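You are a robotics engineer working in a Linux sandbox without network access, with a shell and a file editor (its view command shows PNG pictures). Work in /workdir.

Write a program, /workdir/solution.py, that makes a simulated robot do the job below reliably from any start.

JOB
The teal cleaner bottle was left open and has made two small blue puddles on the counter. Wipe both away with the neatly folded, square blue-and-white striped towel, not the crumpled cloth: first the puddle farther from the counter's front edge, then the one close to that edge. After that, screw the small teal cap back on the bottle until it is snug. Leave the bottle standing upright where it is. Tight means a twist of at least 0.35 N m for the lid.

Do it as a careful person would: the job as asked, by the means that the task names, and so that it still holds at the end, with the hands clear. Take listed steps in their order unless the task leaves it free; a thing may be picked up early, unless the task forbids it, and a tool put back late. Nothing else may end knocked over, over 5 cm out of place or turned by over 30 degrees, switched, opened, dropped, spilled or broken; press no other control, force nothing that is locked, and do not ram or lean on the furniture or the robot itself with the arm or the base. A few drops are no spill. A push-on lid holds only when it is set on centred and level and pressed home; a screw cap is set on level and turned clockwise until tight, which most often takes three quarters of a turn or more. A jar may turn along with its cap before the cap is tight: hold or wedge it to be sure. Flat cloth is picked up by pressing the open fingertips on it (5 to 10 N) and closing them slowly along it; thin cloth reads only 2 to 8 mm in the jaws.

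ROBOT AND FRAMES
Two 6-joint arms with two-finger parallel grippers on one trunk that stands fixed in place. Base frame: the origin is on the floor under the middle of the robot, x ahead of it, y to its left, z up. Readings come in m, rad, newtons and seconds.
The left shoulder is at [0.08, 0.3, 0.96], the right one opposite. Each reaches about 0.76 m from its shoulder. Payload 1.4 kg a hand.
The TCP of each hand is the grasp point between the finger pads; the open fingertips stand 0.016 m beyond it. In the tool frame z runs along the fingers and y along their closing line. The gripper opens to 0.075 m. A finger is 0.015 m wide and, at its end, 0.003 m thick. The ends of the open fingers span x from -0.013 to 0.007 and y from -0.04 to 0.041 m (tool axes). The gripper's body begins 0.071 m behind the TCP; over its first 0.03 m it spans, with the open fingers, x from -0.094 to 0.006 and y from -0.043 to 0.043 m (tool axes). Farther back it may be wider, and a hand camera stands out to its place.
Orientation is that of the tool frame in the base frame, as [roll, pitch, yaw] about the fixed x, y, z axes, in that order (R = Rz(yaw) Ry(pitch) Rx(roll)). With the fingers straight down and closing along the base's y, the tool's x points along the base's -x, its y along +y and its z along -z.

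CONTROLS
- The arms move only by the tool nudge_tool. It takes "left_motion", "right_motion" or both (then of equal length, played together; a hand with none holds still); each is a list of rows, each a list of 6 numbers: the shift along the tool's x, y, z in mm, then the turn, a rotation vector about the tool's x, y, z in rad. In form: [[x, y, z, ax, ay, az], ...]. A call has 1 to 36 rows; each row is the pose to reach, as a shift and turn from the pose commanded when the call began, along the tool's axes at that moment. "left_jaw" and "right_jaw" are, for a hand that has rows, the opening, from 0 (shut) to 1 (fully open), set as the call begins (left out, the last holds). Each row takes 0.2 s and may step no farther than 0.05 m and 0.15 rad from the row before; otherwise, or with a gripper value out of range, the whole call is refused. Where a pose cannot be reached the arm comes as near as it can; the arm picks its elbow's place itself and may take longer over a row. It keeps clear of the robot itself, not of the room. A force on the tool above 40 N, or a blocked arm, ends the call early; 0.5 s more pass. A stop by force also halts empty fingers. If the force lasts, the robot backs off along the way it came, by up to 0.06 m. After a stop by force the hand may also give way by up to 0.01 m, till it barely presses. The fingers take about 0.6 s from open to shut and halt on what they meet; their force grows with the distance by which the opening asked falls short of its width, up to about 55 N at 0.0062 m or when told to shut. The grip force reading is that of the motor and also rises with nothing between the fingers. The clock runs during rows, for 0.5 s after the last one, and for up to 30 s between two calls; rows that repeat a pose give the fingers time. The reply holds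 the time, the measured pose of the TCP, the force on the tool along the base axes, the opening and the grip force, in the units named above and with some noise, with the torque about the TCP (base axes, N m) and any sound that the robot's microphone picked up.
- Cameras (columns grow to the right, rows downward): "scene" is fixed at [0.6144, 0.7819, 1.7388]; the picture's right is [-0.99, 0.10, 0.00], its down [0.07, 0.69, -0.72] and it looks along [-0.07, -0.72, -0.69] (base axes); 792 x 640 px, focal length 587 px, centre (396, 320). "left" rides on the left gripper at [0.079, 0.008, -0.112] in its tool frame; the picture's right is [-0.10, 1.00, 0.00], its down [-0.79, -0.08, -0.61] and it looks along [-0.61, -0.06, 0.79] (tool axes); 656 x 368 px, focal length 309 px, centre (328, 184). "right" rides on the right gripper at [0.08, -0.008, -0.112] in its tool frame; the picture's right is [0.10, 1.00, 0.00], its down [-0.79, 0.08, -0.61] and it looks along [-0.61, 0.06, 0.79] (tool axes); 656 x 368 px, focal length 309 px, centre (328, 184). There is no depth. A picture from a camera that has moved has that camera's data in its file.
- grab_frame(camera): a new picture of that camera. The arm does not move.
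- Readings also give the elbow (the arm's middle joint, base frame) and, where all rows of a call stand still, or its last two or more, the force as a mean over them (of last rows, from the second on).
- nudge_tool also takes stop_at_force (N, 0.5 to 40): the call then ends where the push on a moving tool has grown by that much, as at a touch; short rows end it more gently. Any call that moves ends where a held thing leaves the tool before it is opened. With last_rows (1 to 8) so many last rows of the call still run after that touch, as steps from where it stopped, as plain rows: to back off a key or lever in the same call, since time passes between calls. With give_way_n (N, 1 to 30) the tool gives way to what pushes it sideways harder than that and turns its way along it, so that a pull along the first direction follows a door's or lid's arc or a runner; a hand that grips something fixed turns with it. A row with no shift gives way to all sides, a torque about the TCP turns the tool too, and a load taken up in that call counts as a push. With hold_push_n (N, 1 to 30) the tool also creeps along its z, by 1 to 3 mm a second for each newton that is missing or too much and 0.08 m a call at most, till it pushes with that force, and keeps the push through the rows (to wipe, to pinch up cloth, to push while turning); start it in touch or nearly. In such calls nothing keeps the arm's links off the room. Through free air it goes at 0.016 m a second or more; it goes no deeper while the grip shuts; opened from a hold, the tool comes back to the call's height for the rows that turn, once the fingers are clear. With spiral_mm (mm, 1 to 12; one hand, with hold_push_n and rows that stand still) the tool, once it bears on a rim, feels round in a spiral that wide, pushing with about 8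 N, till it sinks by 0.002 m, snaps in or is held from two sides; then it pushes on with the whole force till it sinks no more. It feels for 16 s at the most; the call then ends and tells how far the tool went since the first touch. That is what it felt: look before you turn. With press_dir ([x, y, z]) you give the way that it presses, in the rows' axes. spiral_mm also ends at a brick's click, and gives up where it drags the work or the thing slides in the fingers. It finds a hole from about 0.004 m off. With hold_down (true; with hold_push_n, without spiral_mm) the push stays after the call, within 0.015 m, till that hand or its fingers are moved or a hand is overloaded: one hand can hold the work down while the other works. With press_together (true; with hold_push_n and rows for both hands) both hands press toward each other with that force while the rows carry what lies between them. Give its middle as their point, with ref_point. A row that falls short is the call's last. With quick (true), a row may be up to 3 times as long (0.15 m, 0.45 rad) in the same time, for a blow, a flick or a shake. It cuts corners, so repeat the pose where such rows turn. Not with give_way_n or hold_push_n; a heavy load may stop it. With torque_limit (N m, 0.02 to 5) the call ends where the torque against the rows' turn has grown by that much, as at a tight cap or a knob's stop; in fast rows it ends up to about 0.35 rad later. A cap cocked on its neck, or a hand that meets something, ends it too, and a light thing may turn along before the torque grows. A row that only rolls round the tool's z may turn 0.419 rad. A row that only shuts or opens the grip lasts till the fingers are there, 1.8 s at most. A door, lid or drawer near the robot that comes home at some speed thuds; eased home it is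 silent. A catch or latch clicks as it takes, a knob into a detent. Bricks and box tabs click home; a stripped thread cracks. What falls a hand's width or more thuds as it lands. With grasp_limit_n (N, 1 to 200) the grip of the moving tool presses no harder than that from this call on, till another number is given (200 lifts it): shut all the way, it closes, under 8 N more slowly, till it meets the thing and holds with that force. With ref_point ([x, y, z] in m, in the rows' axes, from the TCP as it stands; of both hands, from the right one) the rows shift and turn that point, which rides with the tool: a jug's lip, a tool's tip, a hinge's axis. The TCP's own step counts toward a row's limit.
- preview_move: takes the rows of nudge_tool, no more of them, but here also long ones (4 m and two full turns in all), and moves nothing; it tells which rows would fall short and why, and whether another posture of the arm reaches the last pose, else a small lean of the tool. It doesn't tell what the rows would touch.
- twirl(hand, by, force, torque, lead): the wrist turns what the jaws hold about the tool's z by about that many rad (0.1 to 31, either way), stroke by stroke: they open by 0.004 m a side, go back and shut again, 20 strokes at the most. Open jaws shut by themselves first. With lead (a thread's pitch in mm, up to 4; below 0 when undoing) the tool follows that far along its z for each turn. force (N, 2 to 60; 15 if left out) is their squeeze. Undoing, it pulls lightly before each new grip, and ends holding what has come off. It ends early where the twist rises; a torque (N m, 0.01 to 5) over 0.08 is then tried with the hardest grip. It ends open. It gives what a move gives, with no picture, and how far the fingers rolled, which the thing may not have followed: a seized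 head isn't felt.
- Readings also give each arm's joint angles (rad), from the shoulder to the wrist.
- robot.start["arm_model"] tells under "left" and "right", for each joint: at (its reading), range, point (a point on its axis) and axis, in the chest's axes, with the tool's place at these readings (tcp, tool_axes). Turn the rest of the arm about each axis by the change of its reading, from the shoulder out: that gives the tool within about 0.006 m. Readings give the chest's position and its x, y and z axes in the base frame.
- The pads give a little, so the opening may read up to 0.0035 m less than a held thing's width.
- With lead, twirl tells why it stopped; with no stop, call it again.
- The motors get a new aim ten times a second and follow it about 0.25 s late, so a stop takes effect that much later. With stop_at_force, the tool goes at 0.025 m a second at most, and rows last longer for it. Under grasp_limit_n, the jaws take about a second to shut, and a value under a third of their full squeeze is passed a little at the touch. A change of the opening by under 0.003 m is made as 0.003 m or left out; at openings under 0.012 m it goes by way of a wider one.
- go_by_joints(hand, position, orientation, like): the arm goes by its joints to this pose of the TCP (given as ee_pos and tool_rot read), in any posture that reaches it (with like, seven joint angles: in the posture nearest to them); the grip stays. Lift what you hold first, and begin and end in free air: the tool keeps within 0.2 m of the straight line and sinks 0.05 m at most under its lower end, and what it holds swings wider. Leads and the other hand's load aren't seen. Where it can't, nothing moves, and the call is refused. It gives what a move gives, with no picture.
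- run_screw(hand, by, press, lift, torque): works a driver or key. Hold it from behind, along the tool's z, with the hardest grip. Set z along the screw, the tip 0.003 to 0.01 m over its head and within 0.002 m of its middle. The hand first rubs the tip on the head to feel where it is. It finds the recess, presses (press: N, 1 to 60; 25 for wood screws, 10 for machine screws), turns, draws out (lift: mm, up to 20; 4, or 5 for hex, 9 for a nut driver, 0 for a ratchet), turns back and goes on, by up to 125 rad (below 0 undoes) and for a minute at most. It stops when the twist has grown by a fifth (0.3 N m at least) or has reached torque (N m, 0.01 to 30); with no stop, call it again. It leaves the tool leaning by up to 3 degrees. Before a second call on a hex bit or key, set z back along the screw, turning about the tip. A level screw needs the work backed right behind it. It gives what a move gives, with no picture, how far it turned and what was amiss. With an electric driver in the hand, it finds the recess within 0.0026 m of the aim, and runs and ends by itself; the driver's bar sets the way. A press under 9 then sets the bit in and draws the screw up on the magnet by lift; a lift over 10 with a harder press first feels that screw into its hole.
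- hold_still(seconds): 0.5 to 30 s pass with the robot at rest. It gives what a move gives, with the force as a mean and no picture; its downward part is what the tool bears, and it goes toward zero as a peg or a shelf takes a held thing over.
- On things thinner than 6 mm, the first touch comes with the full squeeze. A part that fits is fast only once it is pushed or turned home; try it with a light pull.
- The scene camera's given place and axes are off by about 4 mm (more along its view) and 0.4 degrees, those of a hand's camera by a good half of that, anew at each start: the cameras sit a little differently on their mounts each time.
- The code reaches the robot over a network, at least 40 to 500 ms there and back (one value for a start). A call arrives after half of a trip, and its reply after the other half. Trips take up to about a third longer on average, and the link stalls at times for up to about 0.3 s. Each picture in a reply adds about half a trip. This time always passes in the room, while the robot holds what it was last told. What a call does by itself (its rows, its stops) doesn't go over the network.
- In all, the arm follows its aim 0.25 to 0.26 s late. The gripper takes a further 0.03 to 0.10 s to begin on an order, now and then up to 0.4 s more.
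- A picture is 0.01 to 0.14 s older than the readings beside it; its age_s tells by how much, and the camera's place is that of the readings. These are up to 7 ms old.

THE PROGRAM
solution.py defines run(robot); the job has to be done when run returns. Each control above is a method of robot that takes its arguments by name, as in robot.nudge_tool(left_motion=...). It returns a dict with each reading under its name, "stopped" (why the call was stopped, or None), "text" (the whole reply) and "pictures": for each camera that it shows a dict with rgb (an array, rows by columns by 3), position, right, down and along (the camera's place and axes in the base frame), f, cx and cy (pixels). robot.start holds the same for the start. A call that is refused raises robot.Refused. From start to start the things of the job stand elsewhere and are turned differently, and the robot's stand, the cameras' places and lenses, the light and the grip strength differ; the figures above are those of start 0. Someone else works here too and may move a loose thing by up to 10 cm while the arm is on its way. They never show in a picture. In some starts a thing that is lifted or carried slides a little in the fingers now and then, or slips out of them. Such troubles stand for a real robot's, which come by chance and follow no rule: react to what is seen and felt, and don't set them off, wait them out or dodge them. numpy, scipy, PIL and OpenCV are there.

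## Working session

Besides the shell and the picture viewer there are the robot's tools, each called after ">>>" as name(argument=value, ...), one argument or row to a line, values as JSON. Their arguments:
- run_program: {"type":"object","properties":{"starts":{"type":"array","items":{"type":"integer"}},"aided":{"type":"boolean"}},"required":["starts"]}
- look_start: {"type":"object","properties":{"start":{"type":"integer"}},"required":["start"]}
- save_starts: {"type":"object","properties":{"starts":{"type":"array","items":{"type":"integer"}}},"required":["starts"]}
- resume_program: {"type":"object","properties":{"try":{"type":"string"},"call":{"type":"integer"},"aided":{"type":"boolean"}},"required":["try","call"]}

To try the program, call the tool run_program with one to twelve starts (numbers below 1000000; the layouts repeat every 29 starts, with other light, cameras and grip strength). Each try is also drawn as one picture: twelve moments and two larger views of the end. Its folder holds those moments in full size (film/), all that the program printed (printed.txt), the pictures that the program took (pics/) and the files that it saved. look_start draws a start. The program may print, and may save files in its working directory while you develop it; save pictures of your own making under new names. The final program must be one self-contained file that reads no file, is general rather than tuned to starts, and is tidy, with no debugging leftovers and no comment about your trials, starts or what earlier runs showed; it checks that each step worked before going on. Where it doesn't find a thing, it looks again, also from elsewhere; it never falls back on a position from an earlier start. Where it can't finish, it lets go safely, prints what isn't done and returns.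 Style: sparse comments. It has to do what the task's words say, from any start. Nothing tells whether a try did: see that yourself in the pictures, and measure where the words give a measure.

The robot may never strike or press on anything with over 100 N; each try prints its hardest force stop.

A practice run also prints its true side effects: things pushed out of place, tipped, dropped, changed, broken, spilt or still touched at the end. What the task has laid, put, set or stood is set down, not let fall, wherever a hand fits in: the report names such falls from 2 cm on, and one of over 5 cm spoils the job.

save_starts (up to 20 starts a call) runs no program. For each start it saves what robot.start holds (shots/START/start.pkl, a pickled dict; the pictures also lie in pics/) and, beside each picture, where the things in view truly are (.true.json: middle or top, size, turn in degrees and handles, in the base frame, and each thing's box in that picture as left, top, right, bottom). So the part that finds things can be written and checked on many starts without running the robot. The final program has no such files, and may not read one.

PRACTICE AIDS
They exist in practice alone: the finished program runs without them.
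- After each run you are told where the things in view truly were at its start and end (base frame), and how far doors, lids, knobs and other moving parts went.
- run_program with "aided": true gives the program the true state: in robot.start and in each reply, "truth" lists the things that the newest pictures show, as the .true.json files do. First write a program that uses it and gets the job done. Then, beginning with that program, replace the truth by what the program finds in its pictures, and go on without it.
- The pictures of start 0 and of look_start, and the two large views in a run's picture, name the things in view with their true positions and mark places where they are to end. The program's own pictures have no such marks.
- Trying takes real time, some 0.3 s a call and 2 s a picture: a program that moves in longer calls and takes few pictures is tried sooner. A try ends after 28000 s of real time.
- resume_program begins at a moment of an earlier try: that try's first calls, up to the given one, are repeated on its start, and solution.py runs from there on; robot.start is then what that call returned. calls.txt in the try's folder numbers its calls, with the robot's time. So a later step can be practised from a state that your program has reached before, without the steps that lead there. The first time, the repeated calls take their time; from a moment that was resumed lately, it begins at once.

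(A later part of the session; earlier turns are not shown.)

View /workdir/dev/v.png

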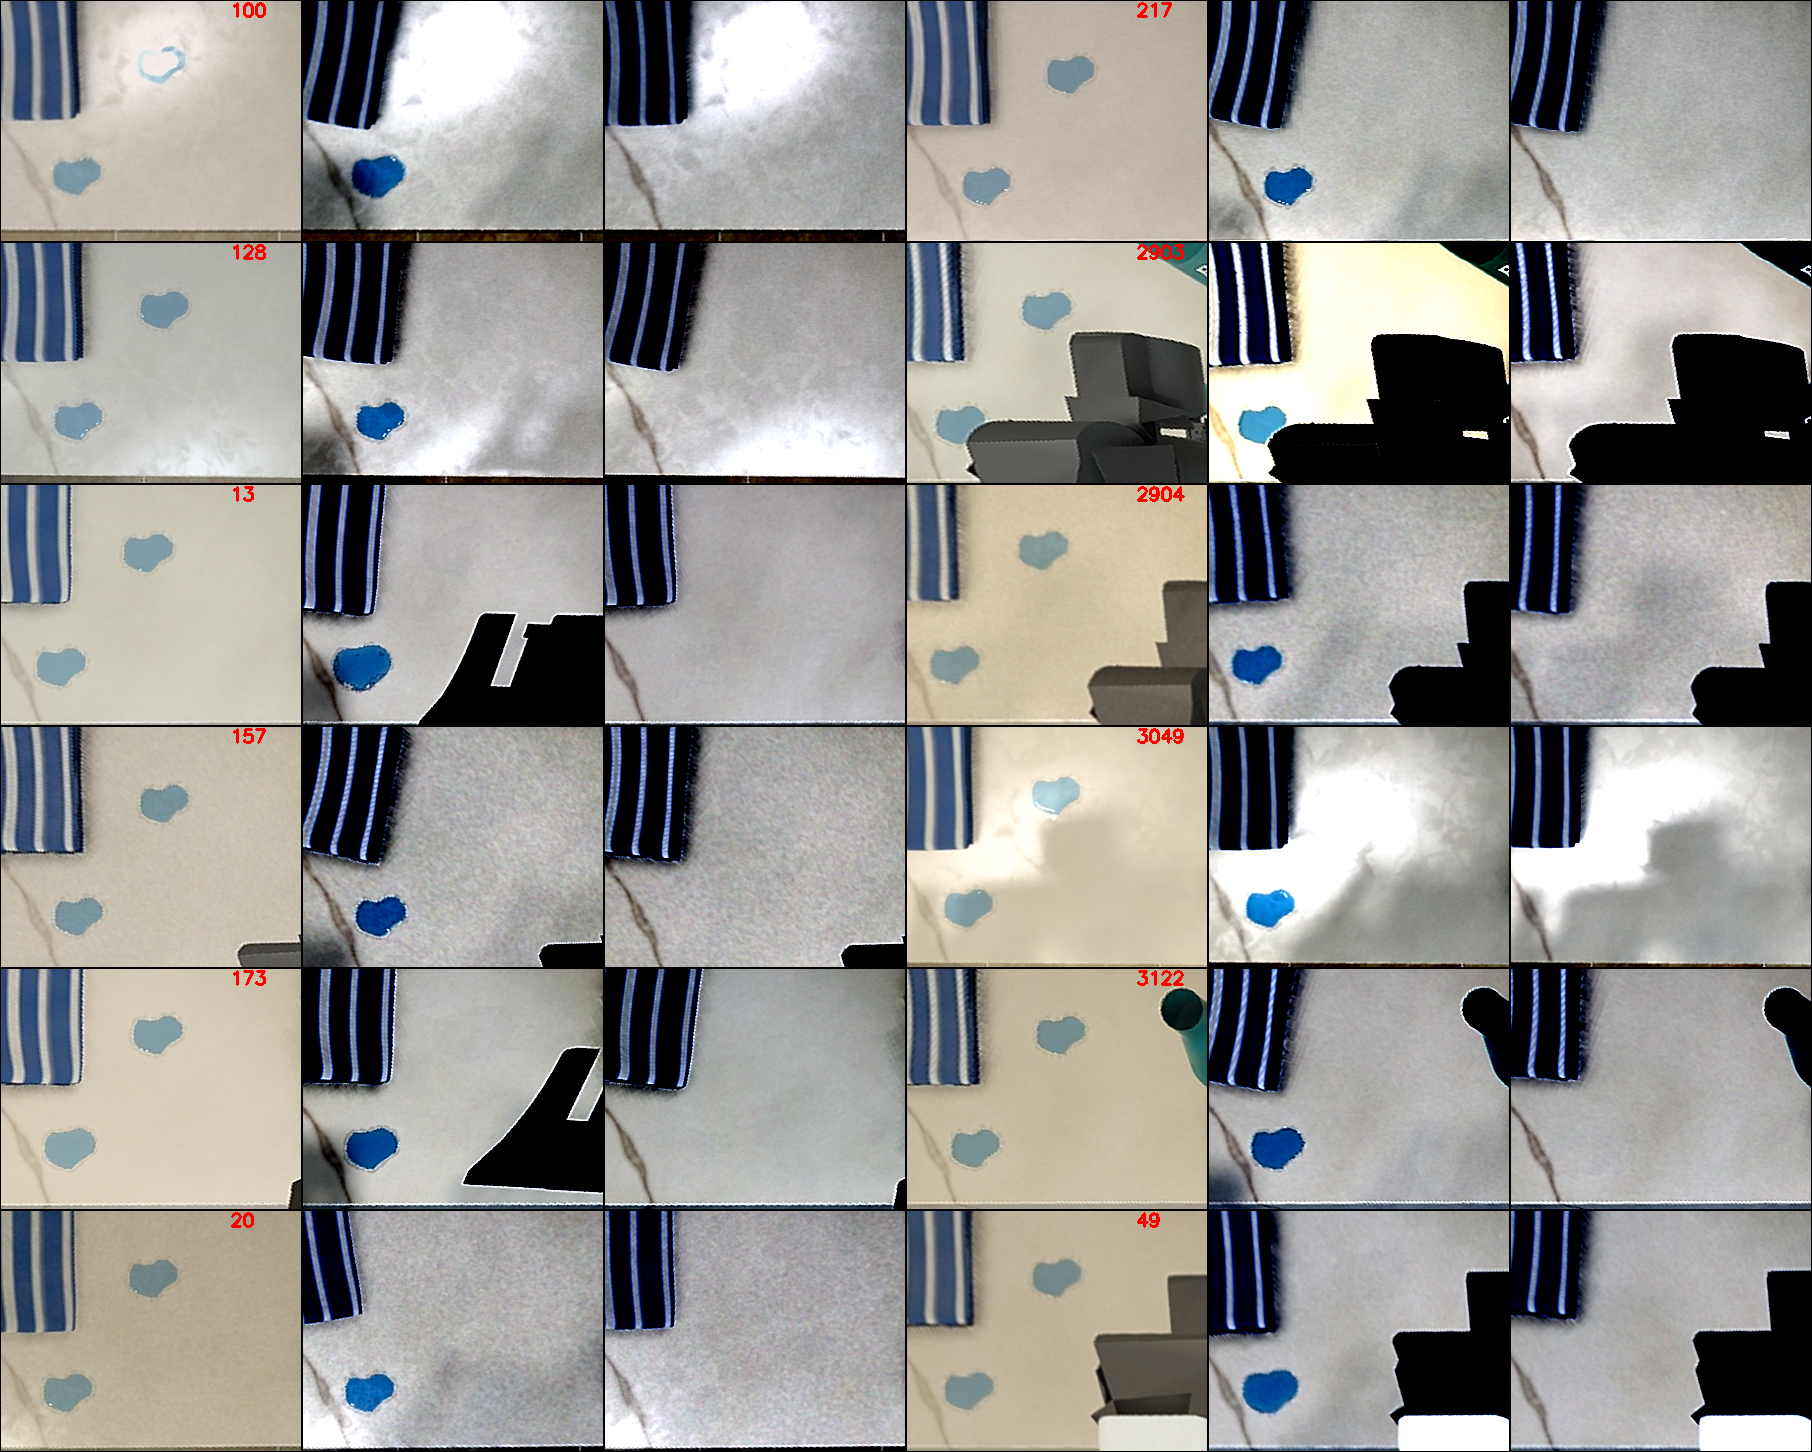

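```bash
cd /workdir/dev; ls; wc -l p*.py; cat fin.py; cat mk.sh
```

```text
bfit.py
blk.py
bottle.npy
bottles.pkl
chk.py
chk2.py
dbg.py
e1.py
e10.py
e11.py
e12.py
e13.py
e2.py
e3.py
e4.py
e5.py
e6.py
e7.py
e8.py
e9.py
ed.py
fin.py
final_028.py
ident.py
kin.py
lag.py
lib0.py
m0.png
m12.png
m18.png
m24.png
m6.png
mk.sh
model5.py
mont.py
noskip.py
p1_base.py
p2_view.py
p3_hand.py
p4_things.py
p5_044.txt
p5_job.py
p6_021.txt
p6_042.txt
p6_cap.py
p6_old.txt
p7_run.py
pm.py
pr.sh
r2.py
r3.py
reach.py
rp.py
sights.pkl
skip.py
sw.sh
t1.py
t10.py
t11.py
t12.py
t13.py
t14.py
t15.py
t16.py
t17.py
t18.py
t19.py
t2.py
t20.py
t21.py
t21a.py
t21c.py
t22.py
t23.py
t24.py
t25.py
t26.py
t27.py
t28.py
t29.py
t3.py
t30.py
t31.py
t32.py
t4.py
t5.py
t6.py
t7.py
t8.py
t9.py
v.png
v1.png
vp.py
vp2.py
   66 p1_base.py
  190 p2_view.py
  265 p3_hand.py
  205 p4_things.py
  259 p5_job.py
  598 p6_cap.py
   28 p7_run.py
   11 pm.py
 1622 total
import re
s=''.join(open('/workdir/dev/'+n).read() for n in 'p1_base.py p2_view.py p3_hand.py p4_things.py p5_job.py p6_cap.py p7_run.py'.split())
out=[]
for l in s.split('\n'):
    t=l.strip()
    if re.match(r'((self\.)?hand\.look\(\); |room\.scene\(\); )?say\(',t) or t.endswith('# dbg'): continue
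    out.append(l.replace('if not SKIP_WIPE: ','').replace(' or SKIP_WIPE',''))
s='\n'.join(out)
s=re.sub(r'\n{4,}','\n\n\n',s)
s=re.sub(r'(?<=[^\n])\n\n?(class |def )',r'\n\n\n\1',s)
open('/workdir/solution.py','w').write(s.rstrip()+'\n')
#!/bin/bash
cd /workdir/dev; cat p1_base.py p2_view.py p3_hand.py "$@" > ../solution.py; python3 -m py_compile ../solution.py
```

```bash
cd /workdir/dev; python3 fin.py; python3 -m py_compile /workdir/solution.py; wc /workdir/solution.py; sed -n 1,420p /workdir/solution.py
```

```text
 1580  8779 73252 /workdir/solution.py
import itertools

import cv2
import numpy as np
from scipy.ndimage import map_coordinates
from scipy.optimize import least_squares
from scipy.spatial import ConvexHull
from scipy.spatial.transform import Rotation

# Sizes of the things and of the furniture, in m.
COUNTER, SLAB = 0.914, 0.03
CAP_R, CAP_H, MOUTH_R = 0.020, 0.024, 0.018
NECK_R, NECK_TOP = 0.0171, 0.2335
SEATED, PERCHED = 0.009, 0.026  # the cap's middle over the neck's top: on the thread, and merely resting there
BOTTLE_PROFILE = np.array([  # height, half length, half width, squareness
    [0.000, 0.0460, 0.0270, 3.0], [0.004, 0.0495, 0.0300, 3.0], [0.155, 0.0498, 0.0300, 2.9],
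    [0.166, 0.0480, 0.0290, 2.6], [0.190, 0.0346, 0.0245, 2.3], [0.210, 0.0230, 0.0203, 2.1],
    [0.221, 0.0182, 0.0174, 2.0], [NECK_TOP, NECK_R, NECK_R, 2.0]])
TOWEL_SIDE, TOWEL_H = 0.161, 0.017
JAW_SPAN = 0.075
FINGERTIP = np.array([0.007, 0.0, 0.016])  # its lower corner, in tool axes

UP = np.array([0.0, 0.0, 1.0])
rad = np.radians
norm = np.linalg.norm


class Trouble(Exception):
    pass


def rot(v):
    return Rotation.from_rotvec(v).as_matrix()


def rotvec(R):
    return Rotation.from_matrix(R).as_rotvec()


def unit(v):
    return v / norm(v, axis=-1, keepdims=True)


def heading(angle):
    return np.array([np.cos(angle), np.sin(angle), 0.0])


def wrap(angle, period):
    return (angle + period / 2) % period - period / 2


def aim(yaw, pitch):
    """Tool axes with a level closing line and the fingers pitched below the horizon."""
    z = heading(yaw) * np.cos(pitch) - UP * np.sin(pitch)
    y = heading(yaw + np.pi / 2)
    return np.column_stack([np.cross(y, z), y, z])


def yaw_of(R):
    return np.arctan2(-R[0, 1], R[1, 1])


def disc(radius):
    return cv2.getStructuringElement(cv2.MORPH_ELLIPSE, (2 * radius + 1,) * 2)


class View:
    """A picture with its camera."""

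    def __init__(self, picture):
        self.rgb = picture["rgb"]
        self.img = self.rgb.astype(np.float32)
        self.f = picture["f"]
        self.centre = np.array([picture["cx"], picture["cy"]]) - 0.5
        self.pos = np.array(picture["position"], float)
        axes = np.column_stack([picture["right"], picture["down"], picture["along"]])
        self.R = Rotation.from_matrix(axes).as_matrix()
        self.size = np.array(self.rgb.shape[1::-1])
        self.hidden = np.zeros(self.rgb.shape[:2], np.uint8)
        self.arms = []
        pixels = self.img[::4, ::4].reshape(-1, 3)
        low, high = np.percentile(pixels.min(1), [60, 90])
        white = np.median(pixels[(pixels.min(1) >= low) & (pixels.min(1) <= high)], 0) + 1
        r, g, b = (cv2.GaussianBlur(self.img, (0, 0), 0.7) * (white.mean() / white)).transpose(2, 0, 1)
        green = (g - r) / (g + r + 25)
        hue = np.clip((0.34 - np.abs(b - g) / (g + 12)) / 0.1, 0, 1)
        self.teal = (green > 0.14) & (hue > 0.5) & (b < 1.1 * g + 4)
        self.tint = (np.sqrt(np.clip((green - 0.02) / 0.16, 0, 1)) * hue).astype(np.float32)

    def project(self, points):
        d = (np.asarray(points) - self.pos) @ self.R
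        return self.centre + self.f * d[..., :2] / np.maximum(d[..., 2:], 1e-3)

    def rays(self, uv):
        d = (np.asarray(uv, float) - self.centre) / self.f
        return np.concatenate([d, np.ones_like(d[..., :1])], -1) @ self.R.T

    def on_level(self, uv, z):
        d = self.rays(uv)
        return self.pos + d * (z - self.pos[2]) / np.minimum(d[..., 2:], -1e-6)

    def inside(self, uv, margin=1):
        return np.all((uv >= margin) & (uv <= self.size - 1 - margin), -1)

    def sample(self, layer, uv):
        return map_coordinates(layer, [uv[..., 1], uv[..., 0]], order=1, mode="nearest")

    def hide(self, points, grow=0):
        hull = cv2.convexHull(np.clip(self.project(points), -5000, 5000).astype(np.int32))
        cv2.fillConvexPoly(self.hidden, hull, 1)
        if grow:
            cv2.polylines(self.hidden, [hull], True, 1, 2 * grow)


def outline(view, foot, axis, radius, height, parts, bevel=0.0):
    """Picture points and outward normals of a cylinder's outline.

    parts maps "top", "foot" and "side" to the share of each that is wanted."""
    toward = view.pos - foot
    level = toward @ axis
    flat = toward - level * axis
    u = unit(flat)
    v = np.cross(axis, u)
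    tangent = np.arccos(min(0.99, radius / norm(flat)))
    points, along = [], []
    for name, h, r, far in (("top", height, radius - bevel, level > height), ("foot", 0.0, radius, level < 0)):
        if name in parts:
            a = np.linspace(-1, 1, 25) * parts[name]
            a = np.pi + a * (np.pi - tangent) if far else a * tangent
            c, s = np.cos(a)[:, None], np.sin(a)[:, None]
            points.append(foot + h * axis + r * (c * u + s * v))
            along.append(c * v - s * u)
    if "side" in parts:
        h = np.linspace(*parts["side"], 10)[:, None] * height
        for a in (tangent, -tangent):
            points.append(foot + h * axis + radius * (np.cos(a) * u + np.sin(a) * v))
            along.append(np.tile(axis, (10, 1)))
    points, along = np.vstack(points), np.vstack(along)
    uv = view.project(points)
    normals = unit(view.project(points + 1e-4 * along) - uv) @ [[0, 1], [-1, 0]]
    middle = view.project(foot + axis * height / 2)
    return uv, normals * np.sign(np.sum(normals * (uv - middle), 1))[:, None]


def search_outline(view, shape, guess, reach):
    """The place within reach of the guess where the shape best borders a teal patch."""
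    ray = unit(guess - view.pos)
    distance = norm(guess - view.pos)
    best = (-1.0, guess)
    pad = int(min(220, 1.3 * reach * view.f / distance)) + 2
    layer = np.pad(np.where(view.hidden > 0, np.nan, view.tint), 2 * pad + 8, constant_values=np.nan)
    for scale in np.exp(np.arange(-1, 1.01, 0.25) * min(reach / distance, 0.2)):
        place = view.pos + ray * distance * scale
        uv, normals = shape(place)
        score = np.zeros((2 * pad + 1, 2 * pad + 1), np.float32)
        gap = np.clip(0.0012 * view.f / distance, 1.5, 3.0)
        for point, normal in zip(uv, normals):
            if view.inside(point, 6 - pad):
                (u0, v0), (u1, v1) = np.round([point - gap * normal, point + gap * normal]).astype(int) + pad + 8
                n = 2 * pad + 1
                score += np.nan_to_num(layer[v0:v0 + n, u0:u0 + n] - layer[v1:v1 + n, u1:u1 + n])
        v, u = np.unravel_index(score.argmax(), score.shape)
        if score[v, u] / len(uv) > best[0]:
            moved = view.rays(view.project(place) + [u - pad, v - pad])
            best = (score[v, u] / len(uv), view.pos + moved * ((place - view.pos) @ view.R[:, 2]))
    return best


def find_edges(view, layer, uv, normals, reach):
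    """For each point, how far along its normal the layer falls off, and a weight."""
    steps = np.arange(-reach - 3, reach + 3.01, 0.5)
    at = uv[:, None] + steps[None, :, None] * normals[:, None]
    colour = np.stack([view.sample(view.img[..., k], at) for k in range(3)], -1)
    values = view.sample(layer, at)
    slope = norm(colour[:, 2:] - colour[:, :-2], axis=-1)[:, 5:-5]
    border = np.clip(values[:, :-12] - values[:, 12:], 0, 1)
    offsets = steps[6:-6]
    peak = (slope * border).argmax(1)
    rows = np.arange(len(uv))
    near = (np.abs(offsets - offsets[peak][:, None]) < 1.6) * slope ** 2 + 1e-9
    shift = (near * offsets).sum(1) / near.sum(1)
    weight = np.clip(slope[rows, peak] / 20, 0, 1) * (border[rows, peak] > 0.25)
    clear = view.inside(uv + shift[:, None] * normals, 3) & (view.sample(view.hidden, uv) == 0)
    return uv + shift[:, None] * normals, normals, weight * clear


def fit_outline(view, shape, start, spread, prior=None, hollow=None):
    """Refines the shape's parameters on the picture's edges; also gives the share of edges that agree.

    hollow is a further shape along which light gives way to dark."""
    x = np.array(start, float)
    prior = start if prior is None else prior
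    parts = [(shape, view.tint, 1)] + ([(hollow, np.log(view.img[..., 1] + 8), 2.5)] if hollow else [])
    for reach in (5, 3, 2.5):
        found = [find_edges(view, layer, *part(x), reach * wider) for part, layer, wider in parts]
        edges, normals, weight = (np.concatenate(column) for column in zip(*found))

        def off(y):
            return np.sum((np.vstack([part(y)[0] for part, _, _ in parts]) - edges) * normals, 1)

        x = least_squares(lambda y: np.r_[weight * off(y) / 0.4, (y - prior) / spread], x,
                          loss="soft_l1", x_scale=spread, max_nfev=12).x
    return x, np.mean((weight > 0.15) & (np.abs(off(x)) < 1.2))


def neck_shape(view, axis=UP):
    return lambda top: outline(view, top - 0.016 * axis, axis, NECK_R, 0.016, {"top": 0.95, "side": (0.45, 0.92)})


def cap_shape(view, parts, axis=UP):
    def shape(x):
        a = axis if len(x) == 3 else unit(axis + np.r_[x[3:], 0])
        return outline(view, x[:3] - a * CAP_H / 2, a, CAP_R, CAP_H, parts, bevel=0.0016)

    return shape


def mouth_shape(view):
    """The near half of the opening of a cap that is seen from below."""
    def shape(x):
        axis = unit(UP + np.r_[x[3:], 0])
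        uv, normals = outline(view, x[:3] - axis * (CAP_H / 2 + 0.01), axis, MOUTH_R, 0.01, {"top": 0.7})
        return uv, -normals

    return shape


STANDING_CAP = {"top": 0.9, "foot": 0.9, "side": (0.1, 0.85)}
SCREWED_CAP = {"top": 0.9, "side": (0.1, 0.85)}
HELD_CAP = {"top": 0.55, "foot": 0.97, "side": (0.02, 0.25)}


def locate(view, shape, guess, reach, least=0.5):
    score, place = search_outline(view, shape, guess, reach)
    if score < 0.3:
        return None
    place, share = fit_outline(view, shape, place, np.full(3, 0.02))
    return place if share >= least else None


def box(low, high):
    return np.stack(np.meshgrid(*zip(low, high)), -1).reshape(-1, 3)


def straight_edges(view):
    """Normals of the planes through the camera and each straight edge, and the edges' lengths."""
    grey = np.clip(330 * (view.img.mean(2) / 255) ** 0.6, 0, 255).astype(np.uint8)
    found = cv2.createLineSegmentDetector(cv2.LSD_REFINE_STD, 0.8, 0.6, 1.0).detect(grey)[0]
    ends = np.zeros((0, 2, 2)) if found is None else found.reshape(-1, 2, 2)
    skip = cv2.dilate(view.hidden | view.teal, np.ones((15, 15), np.uint8))
    lengths = norm(ends[:, 0] - ends[:, 1], axis=1)
    covered = sum(view.sample(skip, ends[:, 0] * t + ends[:, 1] * (1 - t)) for t in (0.1, 0.5, 0.9))
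    keep = (lengths > 18) & (covered < 2)
    return unit(np.cross(view.rays(ends[keep, 0]), view.rays(ends[keep, 1]))), lengths[keep]


def hand_hull(opening):
    """Points on the fingers, the gripper's body, the wrist and, last, the camera, in tool axes."""
    half = opening / 2
    finger = np.array([(0.007, half + 0.004, 0.016), (-0.013, half + 0.004, 0.016), (0.007, half + 0.012, -0.015),
                       (0.007, half + 0.022, -0.045), (-0.055, half + 0.022, -0.045), (0.007, half + 0.028, -0.071),
                       (-0.094, half + 0.028, -0.071)])
    return np.vstack([finger, finger * [1, -1, 1], [(-0.044, 0, -0.071), (0.006, 0, -0.071)],
                      box([-0.094, -0.048, -0.1], [0.006, 0.048, -0.071]),
                      box([-0.08, -0.035, -0.2], [-0.01, 0.035, -0.14]),
                      box([0.067, -0.02, -0.124], [0.092, 0.02, -0.1])])


class Hand:
    """One arm. Poses are true ones: the readings corrected by joint offsets that its camera measures."""

    JOINTS = [0, 1, 3, 4, 5, 6]
    STIFFNESS = np.array([80.0, 80.0, 80.0, 10.0, 10.0, 10.0])
    OFFSET_SPREAD = rad([0.4, 0.4, 0.4, 2.5, 2.5, 3.0])
    EASY = np.array([0.0, 0.4, 1.5, 0.0, 1.57, 0.0])

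    def __init__(self, link, side):
        self.link, self.side = link, side
        model = link.reading["arm_model"][side]
        chest = np.array(link.reading["chest position"])
        self.q0 = np.array(model["at"])[self.JOINTS]
        self.axes = unit(np.array(model["axis"])[self.JOINTS])
        self.points = np.array(model["point"])[self.JOINTS] + chest
        self.low, self.high = (np.array(model["range"])[self.JOINTS] + [0.04, -0.04]).T
        self.low[2] = 0.3
        self.shoulder = self.points[0, :2]
        self.p0 = np.array(model["tcp"]) + chest
        self.R0 = Rotation.from_matrix(np.array(model["tool_axes"]).T).as_matrix()
        self.offsets = np.zeros(6)
        self.lines = []
        self.sent = self.read_pose()
        self.adrift = False  # after a stop or a row that fell short, the commanded pose is only roughly known

    def get(self, name):
        return self.link.reading[f"{self.side}_{name}"]

    def angles(self):
        return np.array(self.get("joint angles"))[self.JOINTS]

    def read_pose(self):
        return np.array(self.get("ee_pos")), Rotation.from_euler("xyz", self.get("tool_rot")).as_matrix()

    def bearing(self, p):
        x, y = np.asarray(p)[:2] - self.shoulder
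        return np.arctan2(y, x), np.hypot(x, y)

    def rest_pose(self, swing=0.0):
        return np.r_[self.shoulder, 1.02] + 0.18 * heading(swing), aim(swing, rad(80))

    def chain(self, q):
        R, t, axes, points = np.eye(3), np.zeros(3), [], []
        for axis, point, turn in zip(self.axes, self.points, rot(self.axes * (q - self.q0)[:, None])):
            axes.append(R @ axis)
            points.append(R @ point + t)
            t = t + R @ (point - turn @ point)
            R = R @ turn
        return R @ self.p0 + t, R @ self.R0, np.array(axes), np.array(points)

    def fk(self, q):
        return self.chain(q)[:2]

    def jacobian(self, q):
        p, _, axes, points = self.chain(q)
        return np.vstack([np.cross(axes, p - points).T, axes.T])

    def ik(self, p, R, seed=None, strict=True):
        """Joint readings for a true pose, or None if it is out of reach."""
        q = self.EASY if seed is None else seed
        scale = np.array([1, 1, 1, 0.2, 0.2, 0.2])
        for _ in range(40):
            at, turned, axes, points = self.chain(q + self.offsets)
            miss = np.r_[p - at, rotvec(R @ turned.T)] * scale
            if norm(miss) < 1e-4:
                return q
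            J = np.vstack([np.cross(axes, at - points).T, axes.T]) * scale[:, None]
            step = np.linalg.solve(J.T @ J + 1e-5 * np.eye(6), J.T @ miss)
            barred = (q <= self.low) & (step < 0) | (q >= self.high) & (step > 0)
            if barred.any():
                J = J * ~barred
                step = np.linalg.solve(J.T @ J + 1e-5 * np.eye(6), J.T @ miss)
            if np.abs(step).max() < 1e-4:
                break
            q = np.clip(q + step * min(1, 0.4 / np.abs(step).max()), self.low, self.high)
        return None if strict else q

    def corrected(self, p, R, q):
        (a, A), (b, B) = self.fk(q), self.fk(q + self.offsets)
        return b + B @ A.T @ (p - a), B @ A.T @ R

    def pose(self):
        return self.corrected(*self.read_pose(), self.angles())

    def sent_angles(self):
        q = self.angles()
        for _ in range(4):
            at, turned = self.fk(q)
            J = self.jacobian(q)
            miss = np.r_[self.sent[0] - at, rotvec(self.sent[1] @ turned.T)]
            q = q + np.linalg.solve(J.T @ J + 1e-6 * np.eye(6), J.T @ miss)
        return q

    def cover(self, view):
        """Marks what this arm hides in another camera's picture."""
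        p, R, _, points = self.chain(self.angles() + self.offsets)
        joints = [points[1], points[2], points[3], points[4], p + R @ [-0.044, 0, -0.11]]
        for a, b in zip(joints, joints[1:]):
            view.hide(np.vstack([end + box([-0.04] * 3, [0.04] * 3) for end in (a, b)]), grow=3)
        view.hide(p + hand_hull(self.get("grip_width"))[:-8] @ R.T, grow=5)
        view.hide(p + box([-0.02, -0.02, -0.13], [0.095, 0.02, -0.095]) @ R.T, grow=3)

    def look(self, picture=None, level=False):
        view = View(picture or self.link.picture(self.side))
        p, R = self.read_pose()
        half = self.get("grip_width") / 2
        for s in (-1, 1):
            finger = [(0.007, half + 0.001, 0.016), (0.007, half + 0.004, 0.016), (0.007, half + 0.027, -0.071),
                      (0.0, half + 0.022, -0.045), (-0.08, half + 0.001, -0.06), (-0.08, half + 0.03, -0.07)]
            view.hide(p + np.array(finger) * [1, s, 1] @ R.T)
        view.hide(p + box([-0.09, -0.058, -0.1], [0.007, 0.058, -0.066]) @ R.T)
        if level:
            self.learn_offsets(view)
        view.pos, view.R = self.corrected(view.pos, view.R, self.angles())
        return view

    def learn_offsets(self, view):
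        """Fits the joint offsets so that the room's straight edges run along the base axes."""
        normals, lengths = straight_edges(view)
        q = self.angles()
        if len(lengths) < 6 or any(norm(q - angles) < 0.15 for angles, _, _ in self.lines):
            return
        if not self.lines:
            grid = rad(np.arange(-9, 9.1, 0.75))
            turns = np.stack(np.meshgrid(grid, grid, grid), -1).reshape(-1, 3)
            skew = np.abs(np.einsum("kij,nj->kni", rot(turns), normals)).min(2)
            best = turns[(np.exp(-0.5 * (skew / (0.008 + 0.3 / lengths)) ** 2) @ lengths).argmax()]
            self.offsets[3:] = np.linalg.lstsq(self.jacobian(q)[3:, 3:], best, rcond=0.1)[0]
        self.lines.append((q, normals @ self.fk(q)[1], lengths))
        for gate in (0.03, 0.015, 0.012):
            information, pull = np.diag(self.OFFSET_SPREAD ** -2.0), -self.offsets / self.OFFSET_SPREAD ** 2
            for angles, in_tool, lengths in self.lines:
                _, R, axes, _ = self.chain(angles + self.offsets)
                n = in_tool @ R.T
                along = np.eye(3)[np.abs(n).argmin(1)]
                skew = np.sum(n * along, 1)
                weight = (1 / (0.003 + 1.5 * lengths ** -1.5)) ** 2 * np.exp(-(skew / (gate + 0.2 / lengths)) ** 2)
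                A = np.cross(n, along)
                H, g = A.T @ (A * weight[:, None]), -A.T @ (skew * weight)
                # The arm also flexes a little differently in each posture.
                soften = np.linalg.inv(np.eye(3) + H * rad(0.4) ** 2)
                information = information + axes @ soften @ H @ axes.T
                pull = pull + axes @ soften @ g
            self.offsets = self.offsets + np.linalg.solve(information, pull)

    def send(self, path, jaw=None, **options):
        """Plays joint vectors as rows; tells whether they were cut short."""
        poses = [self.fk(q) for q in path]
        for i in range(0, len(poses), 36):
            p, R = self.sent
            part = poses[i:i + 36]
            rows = [np.r_[R.T @ (a - p) * 1000, rotvec(R.T @ A)].tolist() for a, A in part]
```

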